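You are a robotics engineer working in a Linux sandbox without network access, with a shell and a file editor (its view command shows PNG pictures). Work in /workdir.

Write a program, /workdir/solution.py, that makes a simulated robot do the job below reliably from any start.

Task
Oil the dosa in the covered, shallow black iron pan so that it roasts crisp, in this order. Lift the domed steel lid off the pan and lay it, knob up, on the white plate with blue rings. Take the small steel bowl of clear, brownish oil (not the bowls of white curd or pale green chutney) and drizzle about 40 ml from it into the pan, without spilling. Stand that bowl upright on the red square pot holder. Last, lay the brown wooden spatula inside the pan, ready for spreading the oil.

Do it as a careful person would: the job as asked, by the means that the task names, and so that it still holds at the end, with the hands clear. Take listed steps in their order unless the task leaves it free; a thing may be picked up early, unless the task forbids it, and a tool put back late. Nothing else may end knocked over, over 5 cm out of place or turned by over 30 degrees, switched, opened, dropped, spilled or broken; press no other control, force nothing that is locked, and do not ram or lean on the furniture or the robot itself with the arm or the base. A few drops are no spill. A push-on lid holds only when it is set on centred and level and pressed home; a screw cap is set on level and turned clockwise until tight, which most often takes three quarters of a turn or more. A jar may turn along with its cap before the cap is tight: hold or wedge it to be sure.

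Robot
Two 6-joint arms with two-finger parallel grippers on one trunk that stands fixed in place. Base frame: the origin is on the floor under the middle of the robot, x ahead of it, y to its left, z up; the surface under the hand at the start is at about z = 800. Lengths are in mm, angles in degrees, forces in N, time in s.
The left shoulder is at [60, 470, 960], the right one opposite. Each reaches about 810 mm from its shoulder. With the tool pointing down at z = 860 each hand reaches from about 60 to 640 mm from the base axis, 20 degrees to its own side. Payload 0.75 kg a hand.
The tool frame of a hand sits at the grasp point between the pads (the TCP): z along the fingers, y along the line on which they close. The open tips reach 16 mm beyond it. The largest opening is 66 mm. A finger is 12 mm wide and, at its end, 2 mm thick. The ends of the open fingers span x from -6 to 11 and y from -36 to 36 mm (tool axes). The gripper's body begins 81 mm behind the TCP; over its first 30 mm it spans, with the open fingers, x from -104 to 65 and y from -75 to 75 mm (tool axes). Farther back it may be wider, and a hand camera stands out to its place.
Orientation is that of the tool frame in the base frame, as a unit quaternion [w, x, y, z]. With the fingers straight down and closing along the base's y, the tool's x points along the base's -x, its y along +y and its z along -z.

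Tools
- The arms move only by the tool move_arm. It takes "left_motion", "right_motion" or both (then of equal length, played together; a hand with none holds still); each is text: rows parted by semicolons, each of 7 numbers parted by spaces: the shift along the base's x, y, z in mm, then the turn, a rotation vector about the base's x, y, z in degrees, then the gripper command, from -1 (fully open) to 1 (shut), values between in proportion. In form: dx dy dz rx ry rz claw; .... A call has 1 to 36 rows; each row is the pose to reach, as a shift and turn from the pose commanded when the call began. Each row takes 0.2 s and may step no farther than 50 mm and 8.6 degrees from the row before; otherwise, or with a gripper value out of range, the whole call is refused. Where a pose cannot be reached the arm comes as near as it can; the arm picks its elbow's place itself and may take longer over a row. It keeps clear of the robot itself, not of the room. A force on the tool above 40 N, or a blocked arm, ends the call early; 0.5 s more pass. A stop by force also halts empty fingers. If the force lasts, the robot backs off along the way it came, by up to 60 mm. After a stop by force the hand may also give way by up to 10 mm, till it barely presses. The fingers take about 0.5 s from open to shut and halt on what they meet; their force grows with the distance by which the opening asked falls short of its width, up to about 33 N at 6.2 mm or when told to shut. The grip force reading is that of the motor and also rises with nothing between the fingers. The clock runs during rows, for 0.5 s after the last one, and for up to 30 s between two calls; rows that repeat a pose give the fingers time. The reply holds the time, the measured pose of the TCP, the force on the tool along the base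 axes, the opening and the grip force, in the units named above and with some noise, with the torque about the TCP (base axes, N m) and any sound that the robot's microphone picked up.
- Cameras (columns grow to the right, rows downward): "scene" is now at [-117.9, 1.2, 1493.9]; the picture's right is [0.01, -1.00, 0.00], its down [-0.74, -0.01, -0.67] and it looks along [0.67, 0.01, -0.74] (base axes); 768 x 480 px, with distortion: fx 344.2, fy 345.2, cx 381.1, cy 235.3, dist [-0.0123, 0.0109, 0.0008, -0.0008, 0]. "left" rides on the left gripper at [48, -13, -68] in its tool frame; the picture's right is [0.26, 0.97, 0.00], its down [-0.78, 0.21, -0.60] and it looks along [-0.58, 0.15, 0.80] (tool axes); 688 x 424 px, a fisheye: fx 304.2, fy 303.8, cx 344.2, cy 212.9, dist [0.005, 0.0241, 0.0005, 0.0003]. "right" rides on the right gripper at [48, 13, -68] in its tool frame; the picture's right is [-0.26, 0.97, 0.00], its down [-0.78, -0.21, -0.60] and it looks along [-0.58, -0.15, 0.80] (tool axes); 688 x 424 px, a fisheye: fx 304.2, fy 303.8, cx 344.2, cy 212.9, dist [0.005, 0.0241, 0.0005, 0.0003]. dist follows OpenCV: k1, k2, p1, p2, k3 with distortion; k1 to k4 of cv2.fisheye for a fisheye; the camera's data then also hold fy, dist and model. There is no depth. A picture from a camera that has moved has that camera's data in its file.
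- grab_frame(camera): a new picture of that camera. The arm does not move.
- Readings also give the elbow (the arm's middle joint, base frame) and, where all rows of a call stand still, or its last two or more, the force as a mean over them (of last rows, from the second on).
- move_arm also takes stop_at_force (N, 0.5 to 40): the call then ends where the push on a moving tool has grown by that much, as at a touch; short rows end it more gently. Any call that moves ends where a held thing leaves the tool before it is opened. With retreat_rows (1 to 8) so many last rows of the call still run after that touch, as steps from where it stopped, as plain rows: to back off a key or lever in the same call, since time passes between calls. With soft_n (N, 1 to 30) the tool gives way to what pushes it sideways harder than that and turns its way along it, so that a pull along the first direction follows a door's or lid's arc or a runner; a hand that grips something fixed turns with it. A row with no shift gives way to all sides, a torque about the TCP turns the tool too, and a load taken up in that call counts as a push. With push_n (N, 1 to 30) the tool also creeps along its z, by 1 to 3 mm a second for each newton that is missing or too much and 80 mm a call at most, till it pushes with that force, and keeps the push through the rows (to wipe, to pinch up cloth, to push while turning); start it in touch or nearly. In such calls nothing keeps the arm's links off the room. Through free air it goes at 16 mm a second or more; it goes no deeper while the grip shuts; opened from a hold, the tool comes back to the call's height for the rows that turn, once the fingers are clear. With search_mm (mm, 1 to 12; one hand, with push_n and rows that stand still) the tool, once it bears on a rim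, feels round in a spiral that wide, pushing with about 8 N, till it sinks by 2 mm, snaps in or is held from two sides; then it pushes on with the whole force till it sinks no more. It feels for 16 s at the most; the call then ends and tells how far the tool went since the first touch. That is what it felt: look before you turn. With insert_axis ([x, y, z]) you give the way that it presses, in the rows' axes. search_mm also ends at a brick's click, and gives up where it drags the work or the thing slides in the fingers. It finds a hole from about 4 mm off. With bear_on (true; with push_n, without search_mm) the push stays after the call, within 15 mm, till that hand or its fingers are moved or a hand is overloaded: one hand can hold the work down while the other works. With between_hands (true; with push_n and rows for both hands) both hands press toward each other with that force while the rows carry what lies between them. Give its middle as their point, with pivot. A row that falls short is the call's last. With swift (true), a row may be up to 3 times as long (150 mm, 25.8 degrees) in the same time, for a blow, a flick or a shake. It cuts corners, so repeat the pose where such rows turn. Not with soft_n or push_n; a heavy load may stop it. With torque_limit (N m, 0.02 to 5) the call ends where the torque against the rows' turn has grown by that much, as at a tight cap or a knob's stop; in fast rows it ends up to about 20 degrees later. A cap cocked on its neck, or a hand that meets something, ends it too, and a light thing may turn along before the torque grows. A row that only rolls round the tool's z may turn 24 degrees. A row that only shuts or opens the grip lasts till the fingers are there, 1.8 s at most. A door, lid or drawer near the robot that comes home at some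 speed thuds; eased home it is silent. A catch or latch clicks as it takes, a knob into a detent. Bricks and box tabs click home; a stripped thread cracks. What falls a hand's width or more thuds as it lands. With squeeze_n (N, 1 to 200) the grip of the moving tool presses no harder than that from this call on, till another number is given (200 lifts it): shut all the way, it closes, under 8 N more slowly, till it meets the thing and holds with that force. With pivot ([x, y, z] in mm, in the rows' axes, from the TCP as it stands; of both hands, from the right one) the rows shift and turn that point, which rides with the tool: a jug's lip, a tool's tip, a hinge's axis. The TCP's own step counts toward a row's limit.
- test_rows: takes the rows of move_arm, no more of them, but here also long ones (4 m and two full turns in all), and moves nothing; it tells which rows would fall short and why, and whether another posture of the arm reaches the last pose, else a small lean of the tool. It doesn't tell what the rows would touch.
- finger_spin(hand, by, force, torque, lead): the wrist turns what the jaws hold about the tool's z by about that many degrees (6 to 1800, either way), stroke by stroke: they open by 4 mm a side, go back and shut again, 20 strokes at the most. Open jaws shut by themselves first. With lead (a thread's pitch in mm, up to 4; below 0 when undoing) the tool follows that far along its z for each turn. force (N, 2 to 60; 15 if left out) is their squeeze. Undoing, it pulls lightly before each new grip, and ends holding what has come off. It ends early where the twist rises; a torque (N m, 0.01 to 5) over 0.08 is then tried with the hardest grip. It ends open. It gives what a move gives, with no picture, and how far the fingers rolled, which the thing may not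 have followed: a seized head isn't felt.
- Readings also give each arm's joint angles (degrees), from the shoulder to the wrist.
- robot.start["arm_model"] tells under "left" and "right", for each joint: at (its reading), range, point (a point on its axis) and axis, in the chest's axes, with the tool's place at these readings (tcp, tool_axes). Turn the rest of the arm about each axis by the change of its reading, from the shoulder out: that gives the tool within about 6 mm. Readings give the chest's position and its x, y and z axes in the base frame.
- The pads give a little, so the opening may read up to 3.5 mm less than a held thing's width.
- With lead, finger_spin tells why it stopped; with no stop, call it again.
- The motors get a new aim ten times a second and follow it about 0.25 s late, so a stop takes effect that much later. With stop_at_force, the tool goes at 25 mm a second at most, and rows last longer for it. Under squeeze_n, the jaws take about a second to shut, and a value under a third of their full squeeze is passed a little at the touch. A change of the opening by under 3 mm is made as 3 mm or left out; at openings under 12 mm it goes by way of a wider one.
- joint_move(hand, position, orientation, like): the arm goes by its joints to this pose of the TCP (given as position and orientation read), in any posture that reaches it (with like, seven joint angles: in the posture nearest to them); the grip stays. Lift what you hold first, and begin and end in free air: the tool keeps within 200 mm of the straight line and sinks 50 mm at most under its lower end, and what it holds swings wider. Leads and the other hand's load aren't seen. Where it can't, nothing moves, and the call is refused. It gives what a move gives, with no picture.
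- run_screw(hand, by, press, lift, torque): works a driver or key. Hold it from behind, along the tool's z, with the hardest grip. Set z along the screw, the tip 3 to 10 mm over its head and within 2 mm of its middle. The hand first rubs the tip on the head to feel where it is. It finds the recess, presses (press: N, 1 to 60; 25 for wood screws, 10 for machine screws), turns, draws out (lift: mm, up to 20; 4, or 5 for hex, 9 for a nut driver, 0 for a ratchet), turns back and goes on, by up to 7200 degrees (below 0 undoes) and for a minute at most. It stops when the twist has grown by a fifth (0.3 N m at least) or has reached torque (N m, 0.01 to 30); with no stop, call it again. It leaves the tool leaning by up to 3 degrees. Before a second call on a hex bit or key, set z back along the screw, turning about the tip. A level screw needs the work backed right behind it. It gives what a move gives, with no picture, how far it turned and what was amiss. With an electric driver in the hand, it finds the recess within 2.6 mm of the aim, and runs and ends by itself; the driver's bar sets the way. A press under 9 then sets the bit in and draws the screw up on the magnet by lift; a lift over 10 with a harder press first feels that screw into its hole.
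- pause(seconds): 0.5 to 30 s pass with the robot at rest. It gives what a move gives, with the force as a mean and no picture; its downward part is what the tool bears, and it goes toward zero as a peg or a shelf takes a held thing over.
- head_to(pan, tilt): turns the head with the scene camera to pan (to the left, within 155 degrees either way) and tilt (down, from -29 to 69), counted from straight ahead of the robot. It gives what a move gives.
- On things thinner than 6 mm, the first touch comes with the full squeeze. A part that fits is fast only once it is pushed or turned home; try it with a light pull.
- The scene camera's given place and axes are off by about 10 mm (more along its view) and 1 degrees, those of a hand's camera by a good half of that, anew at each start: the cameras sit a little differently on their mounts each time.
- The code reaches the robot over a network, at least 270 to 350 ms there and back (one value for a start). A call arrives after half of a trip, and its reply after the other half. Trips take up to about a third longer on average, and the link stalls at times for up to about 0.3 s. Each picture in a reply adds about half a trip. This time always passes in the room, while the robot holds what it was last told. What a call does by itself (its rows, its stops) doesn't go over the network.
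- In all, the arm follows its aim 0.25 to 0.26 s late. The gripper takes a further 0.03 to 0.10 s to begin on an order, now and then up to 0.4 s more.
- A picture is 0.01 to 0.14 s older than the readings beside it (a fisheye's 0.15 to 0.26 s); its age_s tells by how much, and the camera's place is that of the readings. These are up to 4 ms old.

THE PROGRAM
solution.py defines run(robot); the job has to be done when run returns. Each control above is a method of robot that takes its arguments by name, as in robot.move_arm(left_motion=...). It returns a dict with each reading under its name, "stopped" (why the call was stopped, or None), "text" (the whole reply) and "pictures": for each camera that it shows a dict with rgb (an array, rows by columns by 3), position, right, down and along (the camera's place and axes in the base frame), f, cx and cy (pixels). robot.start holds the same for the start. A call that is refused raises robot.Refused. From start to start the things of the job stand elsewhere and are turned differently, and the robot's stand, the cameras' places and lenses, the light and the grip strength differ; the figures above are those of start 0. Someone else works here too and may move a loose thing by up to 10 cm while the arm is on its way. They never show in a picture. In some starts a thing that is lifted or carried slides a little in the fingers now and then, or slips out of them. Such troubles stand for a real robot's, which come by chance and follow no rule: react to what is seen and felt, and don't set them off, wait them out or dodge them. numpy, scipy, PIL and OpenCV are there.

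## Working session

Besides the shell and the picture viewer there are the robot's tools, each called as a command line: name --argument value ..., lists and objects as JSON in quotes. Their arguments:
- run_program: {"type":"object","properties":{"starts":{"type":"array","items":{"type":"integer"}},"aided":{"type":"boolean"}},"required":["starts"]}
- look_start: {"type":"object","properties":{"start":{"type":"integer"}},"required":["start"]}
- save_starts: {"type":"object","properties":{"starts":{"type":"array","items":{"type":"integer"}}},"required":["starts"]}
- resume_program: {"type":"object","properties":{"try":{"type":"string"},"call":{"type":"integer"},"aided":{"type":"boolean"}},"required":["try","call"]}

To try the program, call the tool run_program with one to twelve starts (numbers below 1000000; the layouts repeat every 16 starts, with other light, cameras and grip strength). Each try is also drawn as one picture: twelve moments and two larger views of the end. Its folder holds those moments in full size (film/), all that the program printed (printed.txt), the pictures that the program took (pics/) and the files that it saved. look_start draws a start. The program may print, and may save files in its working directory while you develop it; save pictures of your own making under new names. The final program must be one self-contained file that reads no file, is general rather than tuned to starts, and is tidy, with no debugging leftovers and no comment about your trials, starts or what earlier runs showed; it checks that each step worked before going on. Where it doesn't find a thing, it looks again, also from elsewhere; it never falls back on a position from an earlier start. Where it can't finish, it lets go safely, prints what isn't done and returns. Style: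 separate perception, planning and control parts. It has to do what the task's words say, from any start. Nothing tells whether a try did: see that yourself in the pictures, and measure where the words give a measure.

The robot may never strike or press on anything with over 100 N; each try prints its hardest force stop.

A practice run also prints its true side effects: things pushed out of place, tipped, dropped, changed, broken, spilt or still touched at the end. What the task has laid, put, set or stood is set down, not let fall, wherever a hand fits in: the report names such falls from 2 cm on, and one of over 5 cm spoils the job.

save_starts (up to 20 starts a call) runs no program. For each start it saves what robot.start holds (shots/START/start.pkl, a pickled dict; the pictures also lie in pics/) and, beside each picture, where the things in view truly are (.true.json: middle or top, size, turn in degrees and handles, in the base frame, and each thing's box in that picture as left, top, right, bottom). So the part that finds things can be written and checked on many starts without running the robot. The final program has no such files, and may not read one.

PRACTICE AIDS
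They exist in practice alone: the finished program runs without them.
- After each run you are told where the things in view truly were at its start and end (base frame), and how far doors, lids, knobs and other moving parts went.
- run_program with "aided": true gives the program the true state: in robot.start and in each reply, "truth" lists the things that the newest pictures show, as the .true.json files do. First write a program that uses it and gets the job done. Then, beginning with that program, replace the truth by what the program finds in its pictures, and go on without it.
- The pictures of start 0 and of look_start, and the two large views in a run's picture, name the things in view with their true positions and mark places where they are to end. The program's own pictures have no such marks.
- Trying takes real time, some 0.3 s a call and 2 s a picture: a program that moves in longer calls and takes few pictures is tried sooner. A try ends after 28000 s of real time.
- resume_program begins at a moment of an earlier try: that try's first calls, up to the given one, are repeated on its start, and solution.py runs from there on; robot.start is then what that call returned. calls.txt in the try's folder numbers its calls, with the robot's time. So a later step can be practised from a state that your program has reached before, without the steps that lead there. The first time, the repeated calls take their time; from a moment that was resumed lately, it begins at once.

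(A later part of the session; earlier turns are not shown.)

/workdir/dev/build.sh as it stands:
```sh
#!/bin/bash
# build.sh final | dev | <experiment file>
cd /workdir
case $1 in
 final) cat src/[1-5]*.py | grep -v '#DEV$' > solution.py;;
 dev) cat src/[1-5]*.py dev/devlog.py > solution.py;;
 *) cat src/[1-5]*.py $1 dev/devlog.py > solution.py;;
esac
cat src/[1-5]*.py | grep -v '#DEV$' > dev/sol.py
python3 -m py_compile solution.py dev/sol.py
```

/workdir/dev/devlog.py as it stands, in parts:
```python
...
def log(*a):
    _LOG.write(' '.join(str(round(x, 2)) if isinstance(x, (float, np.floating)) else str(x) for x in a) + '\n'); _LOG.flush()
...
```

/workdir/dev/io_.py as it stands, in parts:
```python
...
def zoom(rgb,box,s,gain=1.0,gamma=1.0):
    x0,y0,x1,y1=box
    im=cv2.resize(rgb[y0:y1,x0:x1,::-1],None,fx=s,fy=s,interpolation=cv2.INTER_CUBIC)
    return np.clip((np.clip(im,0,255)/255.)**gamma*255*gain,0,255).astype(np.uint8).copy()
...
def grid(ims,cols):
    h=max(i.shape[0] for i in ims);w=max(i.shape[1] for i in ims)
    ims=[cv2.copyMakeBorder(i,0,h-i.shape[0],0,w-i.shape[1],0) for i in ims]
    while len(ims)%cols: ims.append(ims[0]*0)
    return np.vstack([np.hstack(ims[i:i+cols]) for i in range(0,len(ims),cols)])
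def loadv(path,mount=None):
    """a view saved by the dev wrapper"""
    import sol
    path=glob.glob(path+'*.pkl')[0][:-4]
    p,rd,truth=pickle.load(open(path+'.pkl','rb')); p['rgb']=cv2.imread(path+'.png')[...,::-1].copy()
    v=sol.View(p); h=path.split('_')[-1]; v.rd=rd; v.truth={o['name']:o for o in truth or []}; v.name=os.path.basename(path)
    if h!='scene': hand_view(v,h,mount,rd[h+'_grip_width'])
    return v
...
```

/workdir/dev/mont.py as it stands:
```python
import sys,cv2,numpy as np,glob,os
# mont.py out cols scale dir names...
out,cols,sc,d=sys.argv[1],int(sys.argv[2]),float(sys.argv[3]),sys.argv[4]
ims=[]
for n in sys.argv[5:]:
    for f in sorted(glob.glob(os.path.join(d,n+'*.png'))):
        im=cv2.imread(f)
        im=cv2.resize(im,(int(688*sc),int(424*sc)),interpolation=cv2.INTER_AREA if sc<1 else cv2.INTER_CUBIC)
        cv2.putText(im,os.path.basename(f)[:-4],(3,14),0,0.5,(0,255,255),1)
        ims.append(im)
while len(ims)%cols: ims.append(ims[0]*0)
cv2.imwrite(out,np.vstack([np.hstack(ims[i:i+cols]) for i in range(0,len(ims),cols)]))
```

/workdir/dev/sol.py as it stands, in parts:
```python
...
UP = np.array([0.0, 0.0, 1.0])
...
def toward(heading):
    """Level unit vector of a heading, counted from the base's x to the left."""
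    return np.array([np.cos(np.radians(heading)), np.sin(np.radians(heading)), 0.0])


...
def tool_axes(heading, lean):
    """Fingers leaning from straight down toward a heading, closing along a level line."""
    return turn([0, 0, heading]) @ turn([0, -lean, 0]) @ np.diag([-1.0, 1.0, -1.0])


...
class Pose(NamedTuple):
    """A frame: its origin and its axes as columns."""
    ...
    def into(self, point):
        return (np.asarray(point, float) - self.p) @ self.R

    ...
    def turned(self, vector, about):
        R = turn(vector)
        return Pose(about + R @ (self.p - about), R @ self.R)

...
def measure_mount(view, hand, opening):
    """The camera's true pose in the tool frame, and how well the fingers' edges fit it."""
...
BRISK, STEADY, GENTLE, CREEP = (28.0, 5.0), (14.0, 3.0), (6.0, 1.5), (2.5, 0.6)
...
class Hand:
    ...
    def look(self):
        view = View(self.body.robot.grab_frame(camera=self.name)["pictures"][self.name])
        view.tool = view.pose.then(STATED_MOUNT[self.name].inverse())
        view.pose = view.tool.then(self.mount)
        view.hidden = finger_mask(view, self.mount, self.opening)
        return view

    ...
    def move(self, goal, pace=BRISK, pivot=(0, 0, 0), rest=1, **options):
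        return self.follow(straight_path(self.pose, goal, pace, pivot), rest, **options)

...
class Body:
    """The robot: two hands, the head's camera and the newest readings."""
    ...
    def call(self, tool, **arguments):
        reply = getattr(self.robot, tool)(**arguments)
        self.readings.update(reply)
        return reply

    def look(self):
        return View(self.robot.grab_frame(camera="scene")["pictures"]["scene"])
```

```bash
cd /workdir; cut -c1-170 runs/006_start3/log.txt | sed 's/, /,/g'; ls runs/006_start3/v*.png | xargs -n1 basename | tr '\n' ' '
```

```text
  #1 move l 7 t 2.1 [302.7,249.3,1099.5] hd -29.9 lean 0.9 yz -0.6 F [10.3,-9.2,5.4] w 65.9 0.1 q [42,-5,88,1,97,12] 
  #2 move l 15 t 6.0 [478.8,281.5,1179.9] hd -10.5 lean 65.0 yz 0.2 F [-0.5,-0.2,5.5] w 65.9 0.2 q [33,-14,104,-40,33,44] 
  #3 pic left
mount [ 44.5  -9.8 -66.5] 1.0
  #4 move r 7 t 9.0 [302.1,-248.3,1099.5] hd 30.0 lean 0.8 yz 0.4 F [9.2,9.4,4.5] w 65.9 0.1 q [42,-5,88,0,97,12] 
  #5 move r 15 t 12.8 [480.1,-201.5,1176.4] hd 25.4 lean 64.8 yz -0.0 F [-0.7,1.6,4.7] w 65.9 0.0 q [37,-8,98,-23,27,26] 
  #6 pic right
mount [ 51.5   9.7 -73.1] 1.0
  #7 move r 12 t 16.8 [330.0,-328.0,1083.7] hd 29.9 lean 10.5 yz -0.2 F [11.0,6.9,6.6] w 65.9 0.1 q [28,-17,104,0,82,-2] 
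lean 15.0
  #8 move l 15 t 20.6 [398.7,0.1,998.9] hd -53.9 lean 15.5 yz -0.3 F [-15.2,21.2,-7.5] w 65.9 0.0 q [54,37,48,0,80,0] 
  #9 move l 5 t 22.5 [398.4,-0.9,921.5] hd -54.3 lean 14.5 yz 0.1 F [1.6,-2.3,6.3] w 65.9 0.1 q [54,38,60,0,67,0] 
  #10 pic left
  #11 move l 9 t 25.6 [401.9,1.8,876.7] hd -54.0 lean 15.1 yz 0.2 F [2.3,-2.9,6.8] w 65.9 0.0 q [54,40,66,0,59,0] 
  #12 move l 2 t 26.8 [399.6,-0.5,876.3] hd -54.1 lean 15.2 yz 0.1 F [-10.4,14.2,-0.5] w 65.9 0.1 q [54,40,66,0,59,0] 
  #13 pic left
  #14 move l 3 t 29.1 [397.2,-2.0,875.8] hd -54.2 lean 15.1 yz -0.4 F [-10.5,12.9,-0.3] w 29.6 32.4 q [54,40,66,0,59,0] 
  #15 move l 7 t 31.4 [400.7,1.1,940.4] hd -54.1 lean 14.0 yz 0.2 F [-0.5,-1.3,-10.2] w 29.6 33.2 q [54,38,56,0,71,0] 
  #16 move l 24 t 37.0 [379.8,319.6,971.2] hd -24.8 lean 16.1 yz 0.1 F [12.8,-6.6,0.1] w 29.6 32.9 q [25,-8,118,0,54,0] 
  #17 move l 18 t 41.5 [378.2,320.9,878.1] hd -24.9 lean 15.8 yz -0.1 F [1.1,-0.8,4.9] w 29.6 33.2 q [25,1,128,0,35,0] 
  #18 move l 2 t 42.7 [379.8,320.8,875.4] hd -25.5 lean 15.1 yz 0.1 F [-12.5,5.6,-0.7] w 29.6 33.1 q [25,2,128,0,36,0] 
  #19 move l 3 t 44.3 [381.0,320.2,875.5] hd -25.3 lean 15.2 yz 0.1 F [-9.5,4.4,-0.3] w 65.5 0.0 q [25,2,127,0,36,0] 
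  #20 move l 6 t 46.4 [380.5,319.7,995.1] hd -25.2 lean 14.6 yz -0.0 F [1.3,-1.3,-8.5] w 65.5 0.0 q [25,-9,114,0,60,0] 
  #21 move r 12 t 49.6 [598.9,-216.7,991.8] hd 35.1 lean 23.8 yz 0.5 F [-22.2,-9.0,-4.8] w 65.9 0.0 q [24,34,56,6,67,-13] 
  #22 move r 2 t 50.8 [600.1,-214.7,1004.6] hd 35.1 lean 24.4 yz 0.0 F [-2.2,-1.0,-9.4] w 65.9 0.0 q [24,34,54,5,68,-12] 
  #23 move r 2 t 52.0 [596.6,-214.6,1012.6] hd 35.1 lean 25.1 yz 0.1 F [27.3,11.7,6.7] w 65.9 0.2 q [24,32,55,5,68,-12] 
  #24 move r 2 t 53.2 [598.5,-217.4,1010.9] hd 34.8 lean 25.3 yz -0.1 F [11.5,5.9,6.9] w 65.9 0.1 q [24,32,56,5,67,-12] 
  #25 pic right
Disc(centre=array([ 691.3,-170.2, 864. ]),axis=array([-0.1, 0.1, 1. ]),support=0.9621748606363932)
  #26 move r 3 t 55.6 [598.1,-218.2,1008.2] hd 34.9 lean 25.0 yz -0.1 F [13.6,6.7,6.2] w 40.2 0.1 q [24,32,56,5,67,-12] 
  #27 move r 9 t 58.2 [614.7,-182.6,938.1] hd 45.0 lean 45.4 yz -0.1 F [3.5,1.7,6.2] w 40.2 0.0 q [22,32,78,32,31,-45] 
  #28 move r 2 t 59.5 [617.3,-181.6,929.3] hd 44.9 lean 44.9 yz 0.2 F [-18.7,-7.8,-0.8] w 40.2 0.0 q [22,33,78,32,31,-45] 
  #29 pic right
Disc(centre=array([ 684.9,-159.9, 860.9]),axis=array([-0. , 0.1, 1. ]),support=0.8869187672932942)
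  #30 move r 4 t 61.9 [619.9,-160.3,900.5] hd 45.5 lean 44.9 yz -0.1 F [-17.3,-9.6,2.1] w 40.2 0.1 q [24,38,76,33,28,-45] 
  #31 pic right
Disc(centre=array([ 693.7,-156.3, 859.8]),axis=array([-0., 0., 1.]),support=0.639882550920759)
grip [ 662.6 -125.2  850.8]
  #32 move r 11 t 65.8 [665.1,-124.8,884.9] hd 44.9 lean 45.4 yz 0.1 F [-25.5,-12.5,0.5] w 40.2 0.1 q [26,51,54,24,34,-34] 
  #33 move r 2 t 67.0 [662.0,-126.2,879.2] hd 44.9 lean 44.4 yz 0.1 F [27.5,11.4,-4.5] w 40.2 0.1 q [26,51,54,24,34,-34] 
  #34 move r 3 t 68.5 [661.5,-125.1,882.8] hd 44.6 lean 44.4 yz 0.2 F [-2.8,-2.0,-8.5] w 40.2 0.0 q [26,51,54,24,34,-33] 
  #35 move r 2 t 69.7 [662.7,-124.6,886.3] hd 45.3 lean 45.2 yz 0.2 F [9.8,5.0,-5.7] w 40.2 0.0 q [26,51,54,25,34,-35] 
  #36 pic right
  #37 move r 7 t 72.4 [661.3,-125.7,861.4] hd 45.1 lean 46.0 yz -0.4 F [5.9,1.2,5.8] w 40.2 0.1 q [26,52,58,28,29,-39] 
  #38 move r 3 t 73.8 [662.4,-125.9,849.9] hd 44.6 lean 45.2 yz -0.2 F [-23.6,-12.2,3.2] w 40.2 0.0 q [26,53,57,27,29,-37] 
  #39 pic right
  #40 pic scene
  #41 move r 3 t 76.4 [665.0,-125.7,854.0] hd 45.4 lean 45.5 yz -1.0 F [-19.7,-9.3,4.7] w 7.0 32.7 q [26,53,56,27,30,-38] 
  #42 pic right
  #43 move r 8 t 79.3 [658.2,-125.6,868.8] hd 44.1 lean 43.1 yz 1.5 F [-1.5,-0.5,-11.9] w 4.7 33.1 q [26,52,55,24,35,-32] 
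  #44 move r 5 t 81.1 [664.6,-123.8,890.5] hd 45.0 lean 44.8 yz 0.0 F [-1.4,-0.2,-11.9] w 4.7 32.6 q [26,51,52,23,36,-33] 
  #45 pic right
  #46 move r 24 t 87.2 [572.3,-215.8,937.7] hd 45.4 lean 45.8 yz 0.1 F [20.8,7.6,-5.5] w 4.7 33.6 q [20,23,94,43,27,-58] 
  #47 move r 4 t 88.9 [569.6,-218.6,929.6] hd 45.0 lean 45.9 yz -0.3 F [2.3,-1.0,3.6] w 4.7 33.6 q [20,23,96,45,25,-60] 
  #48 move r 3 t 90.3 [568.7,-217.6,919.4] hd 44.9 lean 44.9 yz 0.0 F [-15.2,-6.5,1.2] w 4.7 33.0 q [20,24,96,45,25,-60] 
  #49 pic right
  #50 pic scene
  #51 move r 22 t 96.5 [350.7,-42.4,904.9] hd 80.0 lean 44.8 yz 0.0 F [-8.7,-10.5,-3.7] w 4.3 32.5 q [47,19,108,60,26,-82] 
  #52 move r 2 t 97.7 [348.9,-41.0,905.4] hd 79.9 lean 44.9 yz 0.1 F [11.6,11.3,-7.0] w 4.3 33.3 q [48,19,108,60,26,-82] 
  #53 pic right
  #54 pic scene
  #55 move l 13 t 102.2 [394.1,-8.5,983.1] hd -79.3 lean 11.5 yz -1.4 F [-17.0,23.2,-8.1] w 65.5 0.0 q [53,45,36,6,89,-26] 
  #56 move l 2 t 103.5 [392.8,-5.9,997.9] hd -80.3 lean 12.5 yz -0.4 F [11.7,-14.9,0.3] w 65.5 0.0 q [53,43,37,6,89,-27] 
  #57 move l 2 t 104.7 [394.3,-7.1,1008.7] hd -80.4 lean 13.6 yz 0.5 F [-1.5,3.3,-7.5] w 65.5 0.0 q [53,42,36,6,90,-27] 
  #58 move l 2 t 105.9 [392.2,-4.3,991.6] hd -80.0 lean 11.9 yz -0.5 F [20.2,-25.8,7.4] w 65.5 0.1 q [53,43,38,6,89,-27] 
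  #59 pic left
  #60 move l 6 t 108.4 [392.2,23.7,994.1] hd -79.2 lean 33.8 yz 0.0 F [13.6,-14.9,1.9] w 65.5 0.1 q [47,21,80,22,51,-42] 
  #61 move l 2 t 109.6 [387.5,20.8,989.3] hd -80.1 lean 33.8 yz 0.3 F [2.0,-1.3,5.9] w 65.5 0.0 q [48,21,81,22,51,-42] 
  #62 move l 2 t 110.9 [388.5,20.2,983.4] hd -80.1 lean 33.0 yz -0.0 F [-11.6,13.2,-4.5] w 65.5 0.0 q [48,22,80,22,51,-42] 
  #63 pic left
  #64 move l 9 t 114.0 [356.7,-2.1,994.9] hd -45.0 lean 23.0 yz 0.8 F [-9.4,17.8,-5.1] w 65.5 0.1 q [60,26,69,-8,63,17] 
  #65 pic left
v003_left.png v006_right.png v010_left.png v013_left.png v025_right.png v029_right.png v031_right.png v036_right.png v039_right.png v040_scene.png v042_right.png v045_right.png v049_right.png v050_scene.png v053_right.png v054_scene.png v059_left.png v063_left.png v065_left.png 
```

```bash
cd /workdir; python3 dev/mont.py dev/a.png 2 1 runs/006_start3 v031 v036 v039 v042 v045 v053;  python3 dev/mont.py dev/b.png 2 1 runs/006_start3 v054 v059 v063 v065
```

```text
(no output)
```

View /workdir/dev/a.png

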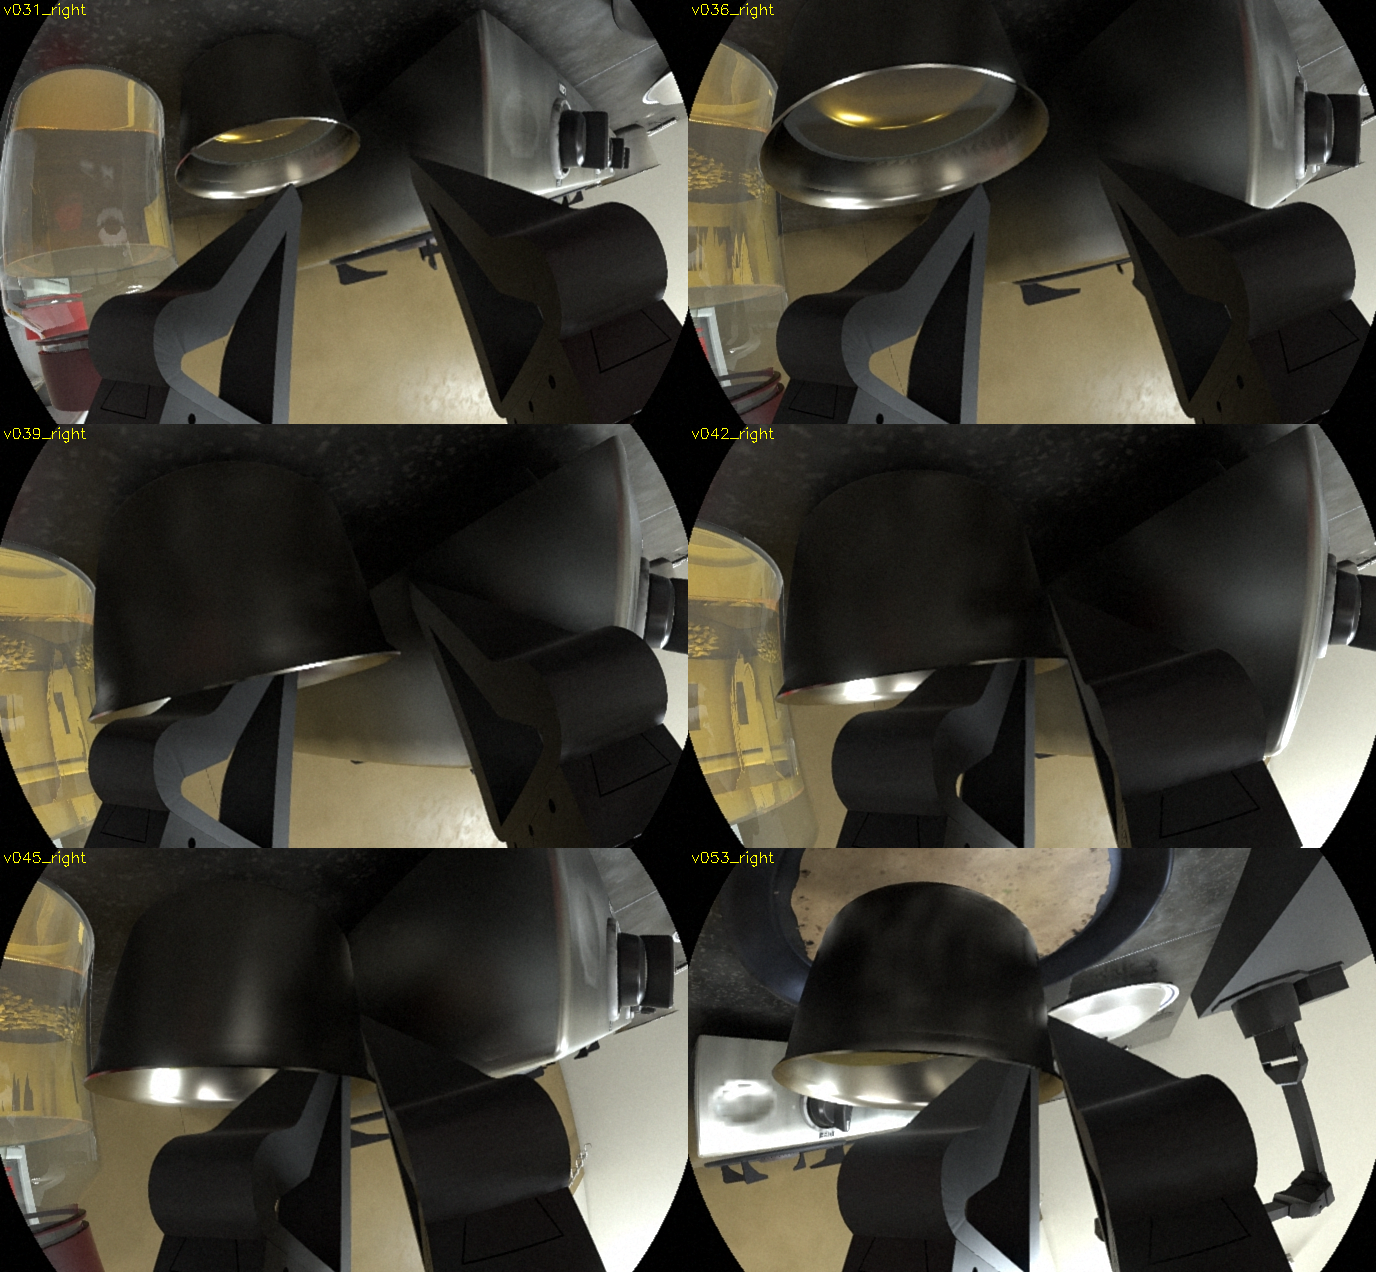

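View /workdir/dev/b.png

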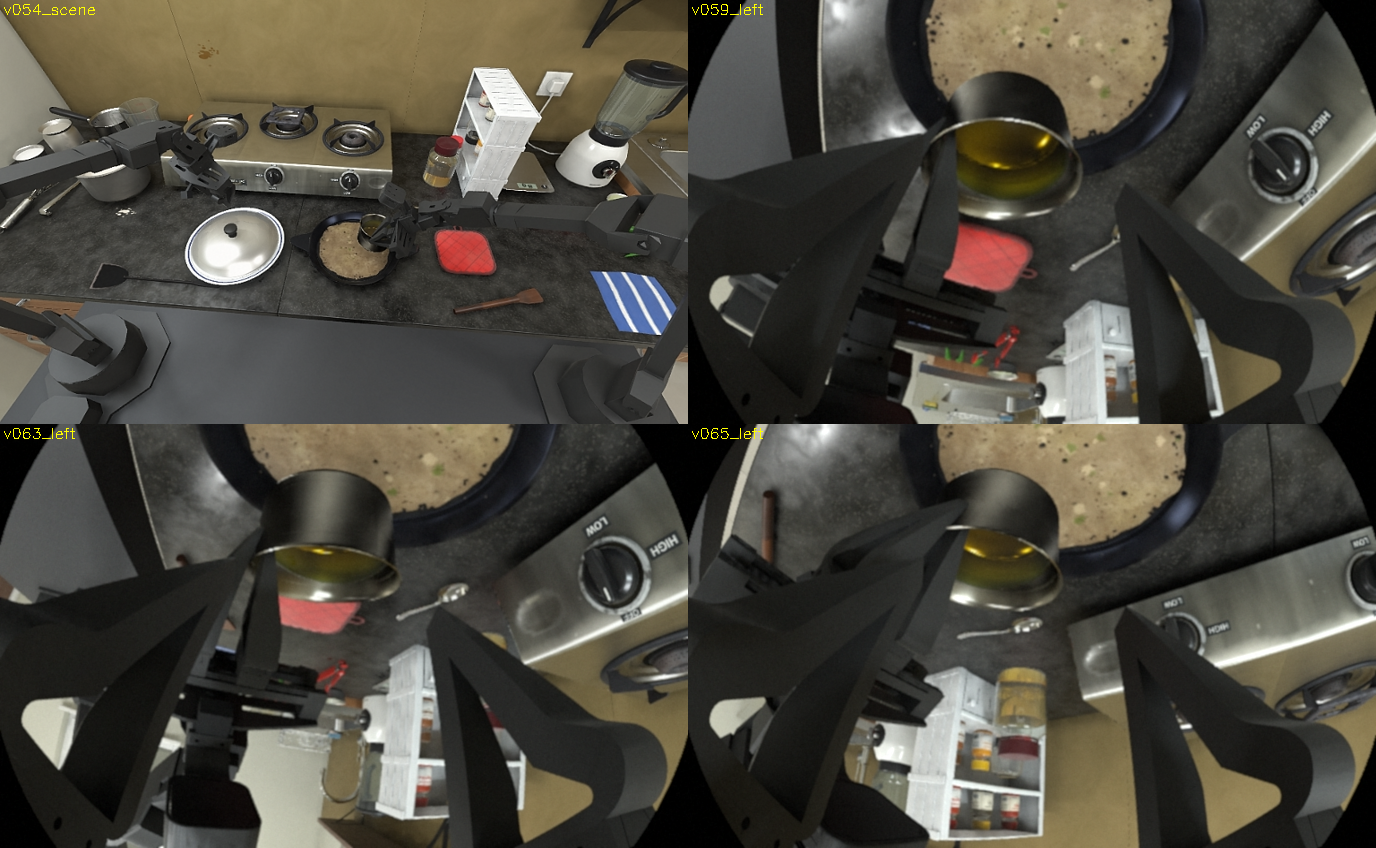

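```bash
cd /workdir; cat > dev/e5.py <<'EOF'
def run(robot):
    robot.start=dict(robot.start)
    log([k for k in robot.start.keys()])
    B=Body(robot); L,R=B.left,B.right
    R.claw=1; R.look()
    p0=R.pose
    hd=80
    lip=p0.p-44*toward(hd+90)+47*toward(hd)+[0,0,5]
    Rl=tool_axes(-80,5); off=30; sight=np.sin(np.radians(off))*toward(-80)-np.cos(np.radians(off))*UP
    L.move(Pose(lip+[0,-15,10]-185*sight-Rl@L.mount.p,Rl)); L.look()
    for a in (12,20,24,28,32,36,40):
        R.move(p0.turned(toward(hd+90)*a,lip),GENTLE,pivot=p0.into(lip)); L.look()
        if a>=28:
            B.call('pause',seconds=3); L.look()
    R.look(); B.look()
    R.move(p0,GENTLE,pivot=p0.into(lip)); L.look(); R.look()
EOF
dev/build.sh dev/e5.py
cat > dev/t7.py <<'EOF'
from io_ import *
from sol import *
D='runs/006_start3/'
M={h:measure_mount(loadv(D+n),h,66)[0] for h,n in (('left','v003'),('right','v006'))}
ims=[]
for n in ['v036','v039','v042','v045','v049','v053']:
    v=loadv(D+n,M['right']); box=(50,40,420,300)
    b=v.truth['steel oil bowl'];print(n,b['centre'],b['tilt'],b['foot_top_z'],v.rd['time'],v.tool.p)
    im=zoom(v.rgb,box,1.3,gamma=0.55); ims.append(im)
for n in ['v059','v063','v065']:
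    v=loadv(D+n,M['left']);b=v.truth['steel oil bowl'];print(n,b['centre'],b['tilt'],b['foot_top_z'],v.rd['time'])
    ims.append(zoom(v.rgb,(220,50,420,230),2.4,gamma=0.7))
cv2.imwrite('dev/a.png',grid(ims,3))
EOF
python3 dev/t7.py; tail -3 runs/006_start3/calls.txt
```

```text
v036 [688.0, -166.0, 831.0] 0 [800.0, 862.0] 69.7 [ 662.6 -125.1  886.5]
v039 [688.0, -166.0, 831.0] 0 [800.0, 862.0] 73.8 [ 662.  -126.5  849.8]
v042 [697.0, -165.0, 833.0] 4 [799.0, 867.0] 76.4 [ 664.9 -126.   854.3]
v045 [695.0, -159.0, 864.0] 12 [822.0, 906.0] 81.1 [ 664.5 -124.2  891. ]
v049 [600.0, -252.0, 894.0] 12 [852.0, 936.0] 90.3 [ 568.6 -217.9  919.6]
v053 [394.0, -51.0, 881.0] 14 [839.0, 923.0] 97.7 [348.6 -41.1 905.4]
v059 [393.0, -51.0, 882.0] 14 [840.0, 924.0] 105.9
v063 [393.0, -51.0, 883.0] 14 [841.0, 925.0] 110.9
v065 [393.0, -51.0, 883.0] 14 [841.0, 925.0] 114.0
63 111.2 s grab_frame
64 114.0 s move_arm
65 114.3 s grab_frame
```

resume_program --try "runs/006_start3" --call 64 --aided true

```text
start 3: the program ran to its end; ended at 160 s after 30 calls; force stops 2, the hardest at 40 N; side effects: oil bowl is still touched; picture: runs/007_start3/film.png
truly, at the start (base frame, mm): steel pan lid middle [400.0, 0.0, 852.0], turned -90.0 degrees; dinner plate middle [380.0, 320.0, 812.0], turned -90.0 degrees; steel oil bowl middle [688.0, -166.0, 831.0], turned -90.0 degrees; iron dosa pan middle [400.0, 0.0, 813.0], turned -90.0 degrees; pot holder middle [429.0, -301.0, 806.0], turned -88.0 degrees; wooden spatula middle [266.0, -354.0, 807.0], turned -74.0 degrees; oil spoon middle [565.0, -200.0, 807.0], turned 82.0 degrees; right burner knob middle [588.0, 26.0, 881.0], turned to 0.0 degrees (shut 0.0, open 170.0); middle burner knob middle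 [588.0, 257.0, 881.0], turned to 0.0 degrees (shut 0.0, open 170.0); lid middle [722.0, -263.0, 940.0], turned -72.0 degrees; lid middle [685.0, -395.0, 957.0], turned 180.0 degrees
truly, at the end (base frame, mm): steel pan lid middle [384.0, 323.0, 851.0], turned -61.0 degrees; dinner plate middle [380.0, 320.0, 812.0], turned -90.0 degrees; steel oil bowl middle [390.0, -53.0, 886.0], turned -52.0 degrees; iron dosa pan middle [400.0, 0.0, 813.0], turned -90.0 degrees; pot holder middle [429.0, -301.0, 806.0], turned -88.0 degrees; wooden spatula middle [266.0, -354.0, 807.0], turned -74.0 degrees; ragi dosa middle [400.0, 0.0, 805.0], its own corners [[370.0, 92.0, 805.0], [304.0, -12.0, 805.0], [412.0, -94.0, 805.0], [496.0, 2.0, 805.0]], 100% lying open; right burner knob middle [588.0, 26.0, 881.0], turned to 0.0 degrees (shut 0.0, open 170.0); middle burner knob middle [588.0, 257.0, 881.0], turned to 0.0 degrees (shut 0.0, open 170.0); oil spoon middle [565.0, -200.0, 807.0], turned 82.0 degrees; low pan support middle [778.0, 27.0, 925.0], turned -45.0 degrees; burner head middle [778.0, 27.0, 913.0], turned -90.0 degrees; drip tray middle [778.0, 27.0, 905.0], turned -70.0 degrees; lid middle [720.0, -266.0, 940.0], turned -66.0 degrees; oil jar middle [720.0, -266.0, 874.0], turned -66.0 degrees
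truly, parts that move: right burner knob turns from 0 (shut) to 170 (open) degrees: 0 at the start, 0 to 0 on the way, 0 at the end; middle burner knob turns from 0 (shut) to 170 (open) degrees: 0 at the start, 0 to 0 on the way, 0 at the end; left burner knob turns from 0 (shut) to 170 (open) degrees: 0 at the start, 0 to 0 on the way, 0 at the end
```

```bash
cd /workdir; cut -c1-200 runs/007_start3/log.txt | sed 's/, /,/g' | grep -v pic; python3 dev/mont.py dev/a.png 3 0.7 runs/007_start3 v0; python3 -c "
import sys; sys.path.insert(0,'dev')
from io_ import *
for f in sorted(glob.glob('runs/007_start3/v*left.pkl')):
    v=loadv(f[:-4]); print(v.name,v.truth.get('steel oil bowl'))
"
```

```text
['stopped','text','time','left_position','left_orientation','left_ft_force','left_ft_torque','left_grip_width','left_grasp_force','left_joint angles','left_elbow','right_position','right_o
  #2 move l 9 t 117.2 [406.3,19.3,1002.6] hd -77.9 lean 4.8 yz -1.1 F [0.2,-1.6,-1.2] w 65.5 0.0 q [51,55,11,3,110,-25] 
  #4 move r 10 t 120.5 [347.1,-43.0,921.7] hd 80.0 lean 33.6 yz -0.1 F [-10.3,-13.6,-3.7] w 4.3 33.3 q [50,18,99,28,36,-49] 
  #6 move r 7 t 123.2 [350.9,-41.6,926.3] hd 79.7 lean 25.0 yz -0.1 F [-12.5,-18.4,-4.6] w 4.3 33.0 q [51,21,91,16,47,-37] 
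  #8 move r 4 t 125.3 [355.5,-44.2,929.9] hd 78.8 lean 21.3 yz -0.0 F [-10.5,-26.2,-4.5] w 4.3 32.8 q [52,22,87,12,52,-33] 
  #10 move r 4 t 127.5 [360.4,-46.0,933.9] hd 78.2 lean 17.3 yz -0.1 F [-8.9,-37.2,-1.5] w 4.3 33.4 q [52,24,82,9,58,-30] 
  #12 paus r 1 t 131.8 [360.2,-45.4,933.8] hd 77.9 lean 17.2 yz -0.1 F [-5.3,-32.6,-1.3] w 4.3 32.5 q [52,24,82,9,58,-30] 
  #14 move r 5 t 133.7 [361.2,-45.0,931.3] hd 77.6 lean 16.0 yz 0.1 F [9.1,10.9,0.8] w 4.3 32.6 q [52,25,80,8,60,-29] stopped in row 3 (right hand): the force on the tool passed its limit at 
  #16 paus r 1 t 138.1 [361.4,-45.8,931.4] hd 77.6 lean 16.3 yz 0.3 F [5.2,6.4,0.5] w 4.3 32.6 q [52,25,81,8,60,-29]  stops so far: 1,the hardest at 40 N
  #18 move r 7 t 140.8 [367.1,-52.0,943.9] hd 76.4 lean 8.9 yz -0.6 F [-9.3,-34.9,-6.4] w 4.3 33.5 q [52,28,72,3,71,-25]  stops so far: 1,the hardest at 40 N
  #20 paus r 1 t 145.1 [367.5,-51.1,944.5] hd 76.3 lean 9.0 yz -0.6 F [-6.7,-29.4,-4.0] w 4.3 33.4 q [52,28,72,3,71,-25]  stops so far: 1,the hardest at 40 N
  #22 move r 6 t 147.2 [370.2,-51.6,941.9] hd 75.5 lean 7.2 yz -0.3 F [7.6,7.8,0.6] w 4.3 32.7 q [52,30,70,3,74,-24] stopped in row 4 (right hand): the force on the tool passed its limit at 4
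  #24 paus r 1 t 151.5 [370.4,-51.6,941.4] hd 75.5 lean 7.2 yz -0.3 F [4.7,3.8,0.1] w 4.3 32.6 q [52,30,70,3,74,-24]  stops so far: 2,the hardest at 40 N
  #28 move r 27 t 159.1 [344.8,-43.0,910.0] hd 79.7 lean 45.3 yz 0.2 F [6.1,7.7,-0.8] w 4.3 33.2 q [48,17,109,61,26,-82]  stops so far: 2,the hardest at 40 N
v003_left {'name': 'steel oil bowl', 'centre': [393.0, -51.0, 884.0], 'size': [96.0, 94.0, 62.0], 'yaw': -52.0, 'tilt': 14, 'foot_top_z': [842.0, 926.0]}
v005_left {'name': 'steel oil bowl', 'centre': [387.0, -58.0, 896.0], 'size': [96.0, 94.0, 62.0], 'yaw': -52.0, 'tilt': 10, 'foot_top_z': [854.0, 938.0]}
v007_left {'name': 'steel oil bowl', 'centre': [388.0, -61.0, 901.0], 'size': [96.0, 94.0, 62.0], 'yaw': -53.0, 'tilt': 15, 'foot_top_z': [858.0, 943.0]}
v009_left {'name': 'steel oil bowl', 'centre': [391.0, -66.0, 904.0], 'size': [96.0, 94.0, 62.0], 'yaw': -53.0, 'tilt': 18, 'foot_top_z': [859.0, 950.0]}
v011_left {'name': 'steel oil bowl', 'centre': [394.0, -70.0, 909.0], 'size': [96.0, 94.0, 62.0], 'yaw': -53.0, 'tilt': 22, 'foot_top_z': [859.0, 958.0]}
v013_left {'name': 'steel oil bowl', 'centre': [394.0, -69.0, 909.0], 'size': [96.0, 94.0, 62.0], 'yaw': -53.0, 'tilt': 22, 'foot_top_z': [859.0, 958.0]}
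v015_left {'name': 'steel oil bowl', 'centre': [395.0, -70.0, 905.0], 'size': [96.0, 94.0, 62.0], 'yaw': -53.0, 'tilt': 23, 'foot_top_z': [854.0, 955.0]}
v017_left {'name': 'steel oil bowl', 'centre': [395.0, -70.0, 906.0], 'size': [96.0, 94.0, 62.0], 'yaw': -53.0, 'tilt': 23, 'foot_top_z': [856.0, 956.0]}
v019_left {'name': 'steel oil bowl', 'centre': [399.0, -80.0, 920.0], 'size': [96.0, 94.0, 62.0], 'yaw': -53.0, 'tilt': 29, 'foot_top_z': [864.0, 977.0]}
v021_left {'name': 'steel oil bowl', 'centre': [399.0, -80.0, 921.0], 'size': [96.0, 94.0, 62.0], 'yaw': -53.0, 'tilt': 29, 'foot_top_z': [864.0, 977.0]}
v023_left {'name': 'steel oil bowl', 'centre': [401.0, -81.0, 918.0], 'size': [96.0, 94.0, 62.0], 'yaw': -54.0, 'tilt': 31, 'foot_top_z': [860.0, 976.0]}
v025_left {'name': 'steel oil bowl', 'centre': [401.0, -81.0, 918.0], 'size': [96.0, 94.0, 62.0], 'yaw': -54.0, 'tilt': 31, 'foot_top_z': [860.0, 976.0]}
v029_left {'name': 'steel oil bowl', 'centre': [390.0, -53.0, 886.0], 'size': [96.0, 94.0, 62.0], 'yaw': -52.0, 'tilt': 14, 'foot_top_z': [843.0, 928.0]}
```

View /workdir/dev/a.png

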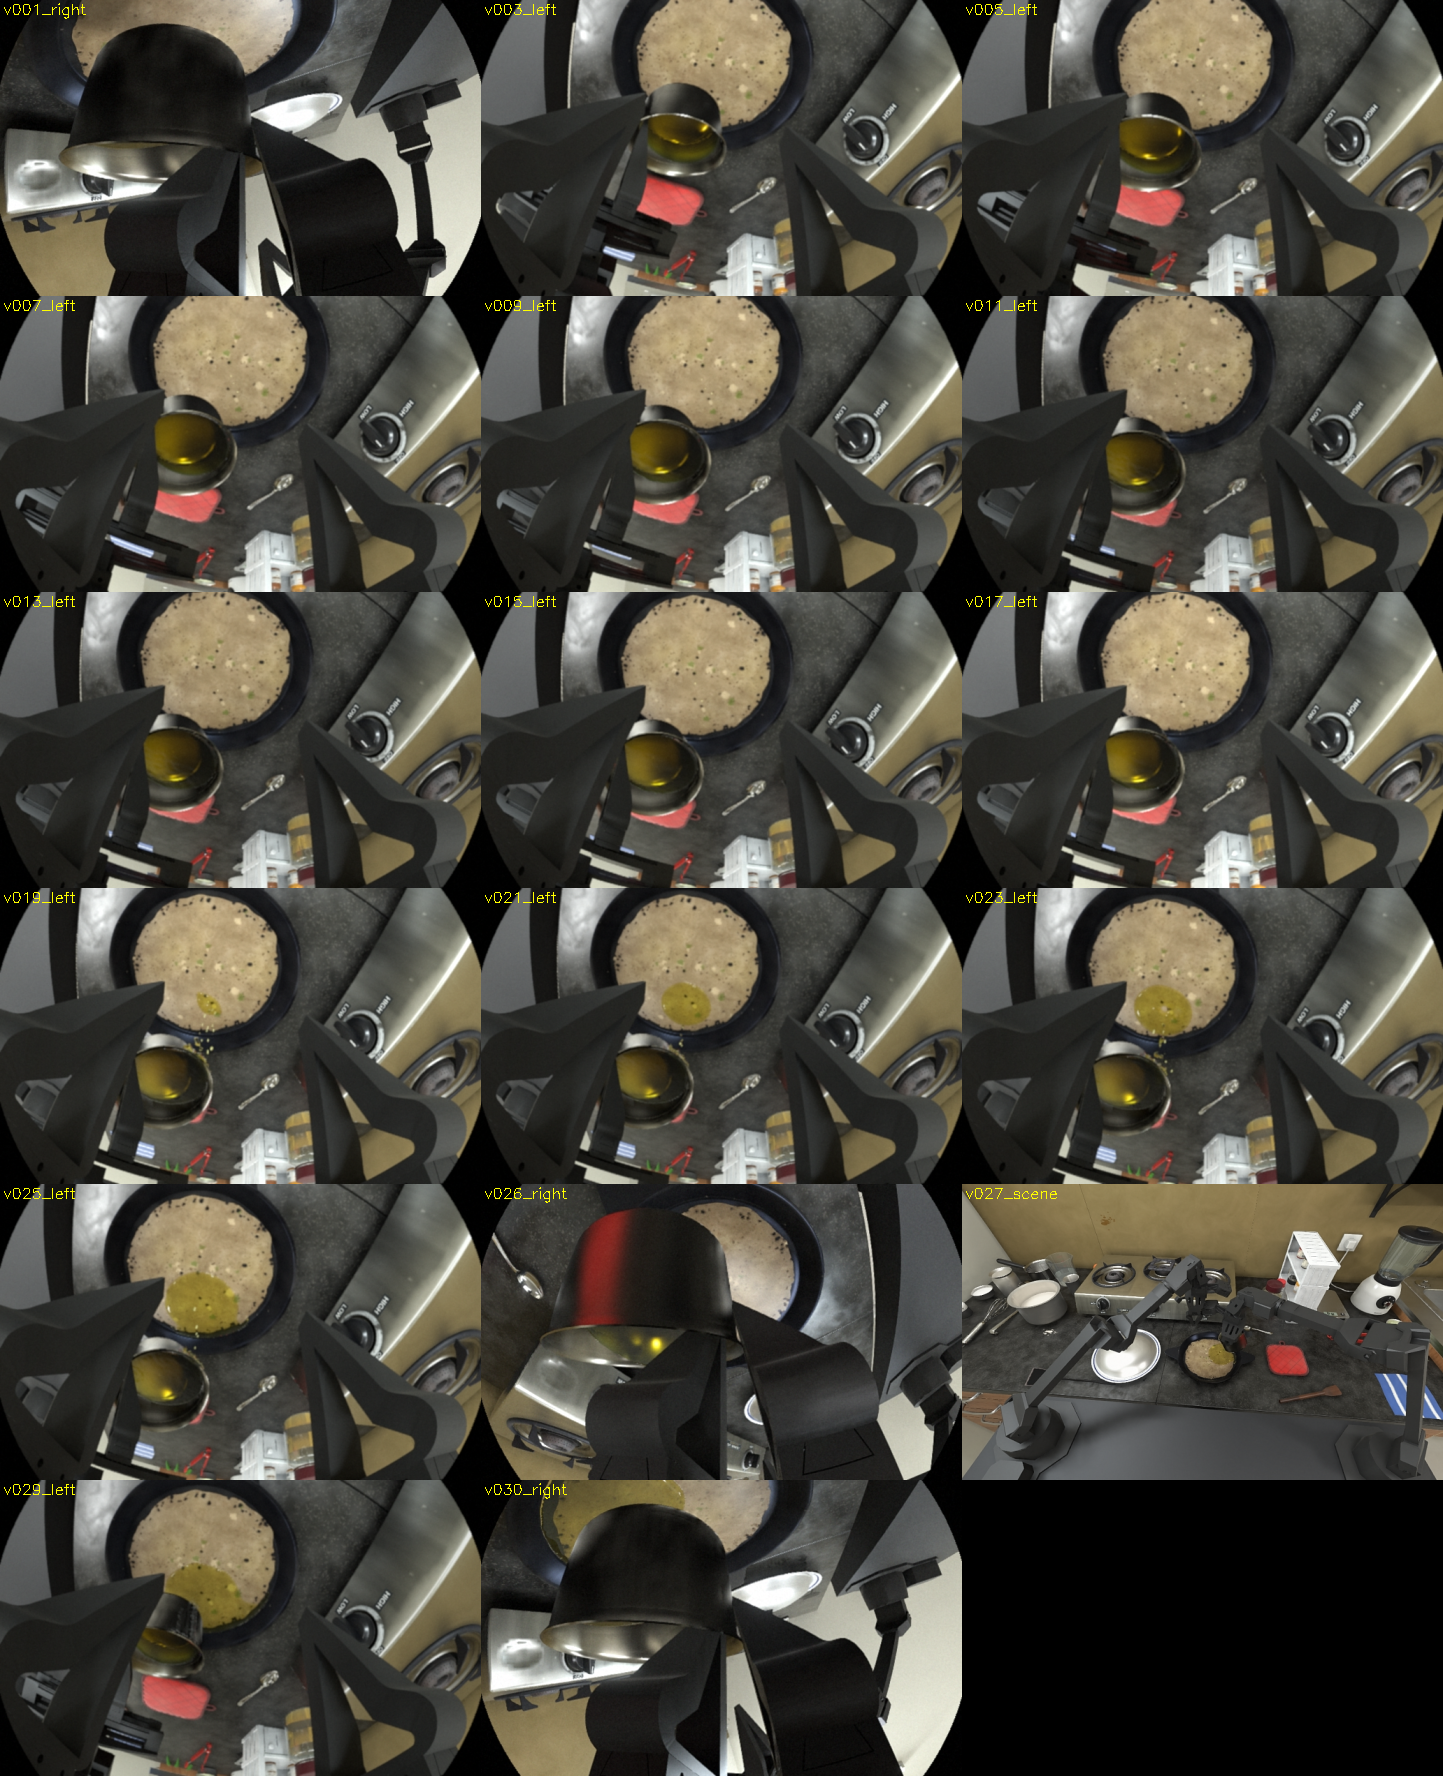

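```bash
cd /workdir; cat > dev/t8.py <<'EOF'
from io_ import *
from sol import *
D='runs/006_start3/'
M={h:measure_mount(loadv(D+n),h,66)[0] for h,n in (('left','v003'),('right','v006'))}
D='runs/007_start3/'
ims=[]
for n in ['v003','v019','v021','v023','v025','v029']:
    v=loadv(D+n,M['left']); ims.append(zoom(v.rgb,(200,90,400,350),2.3,gamma=0.7))
cv2.imwrite('dev/a.png',grid(ims,3))
EOF
python3 dev/t8.py
```

```text
(no output)
```

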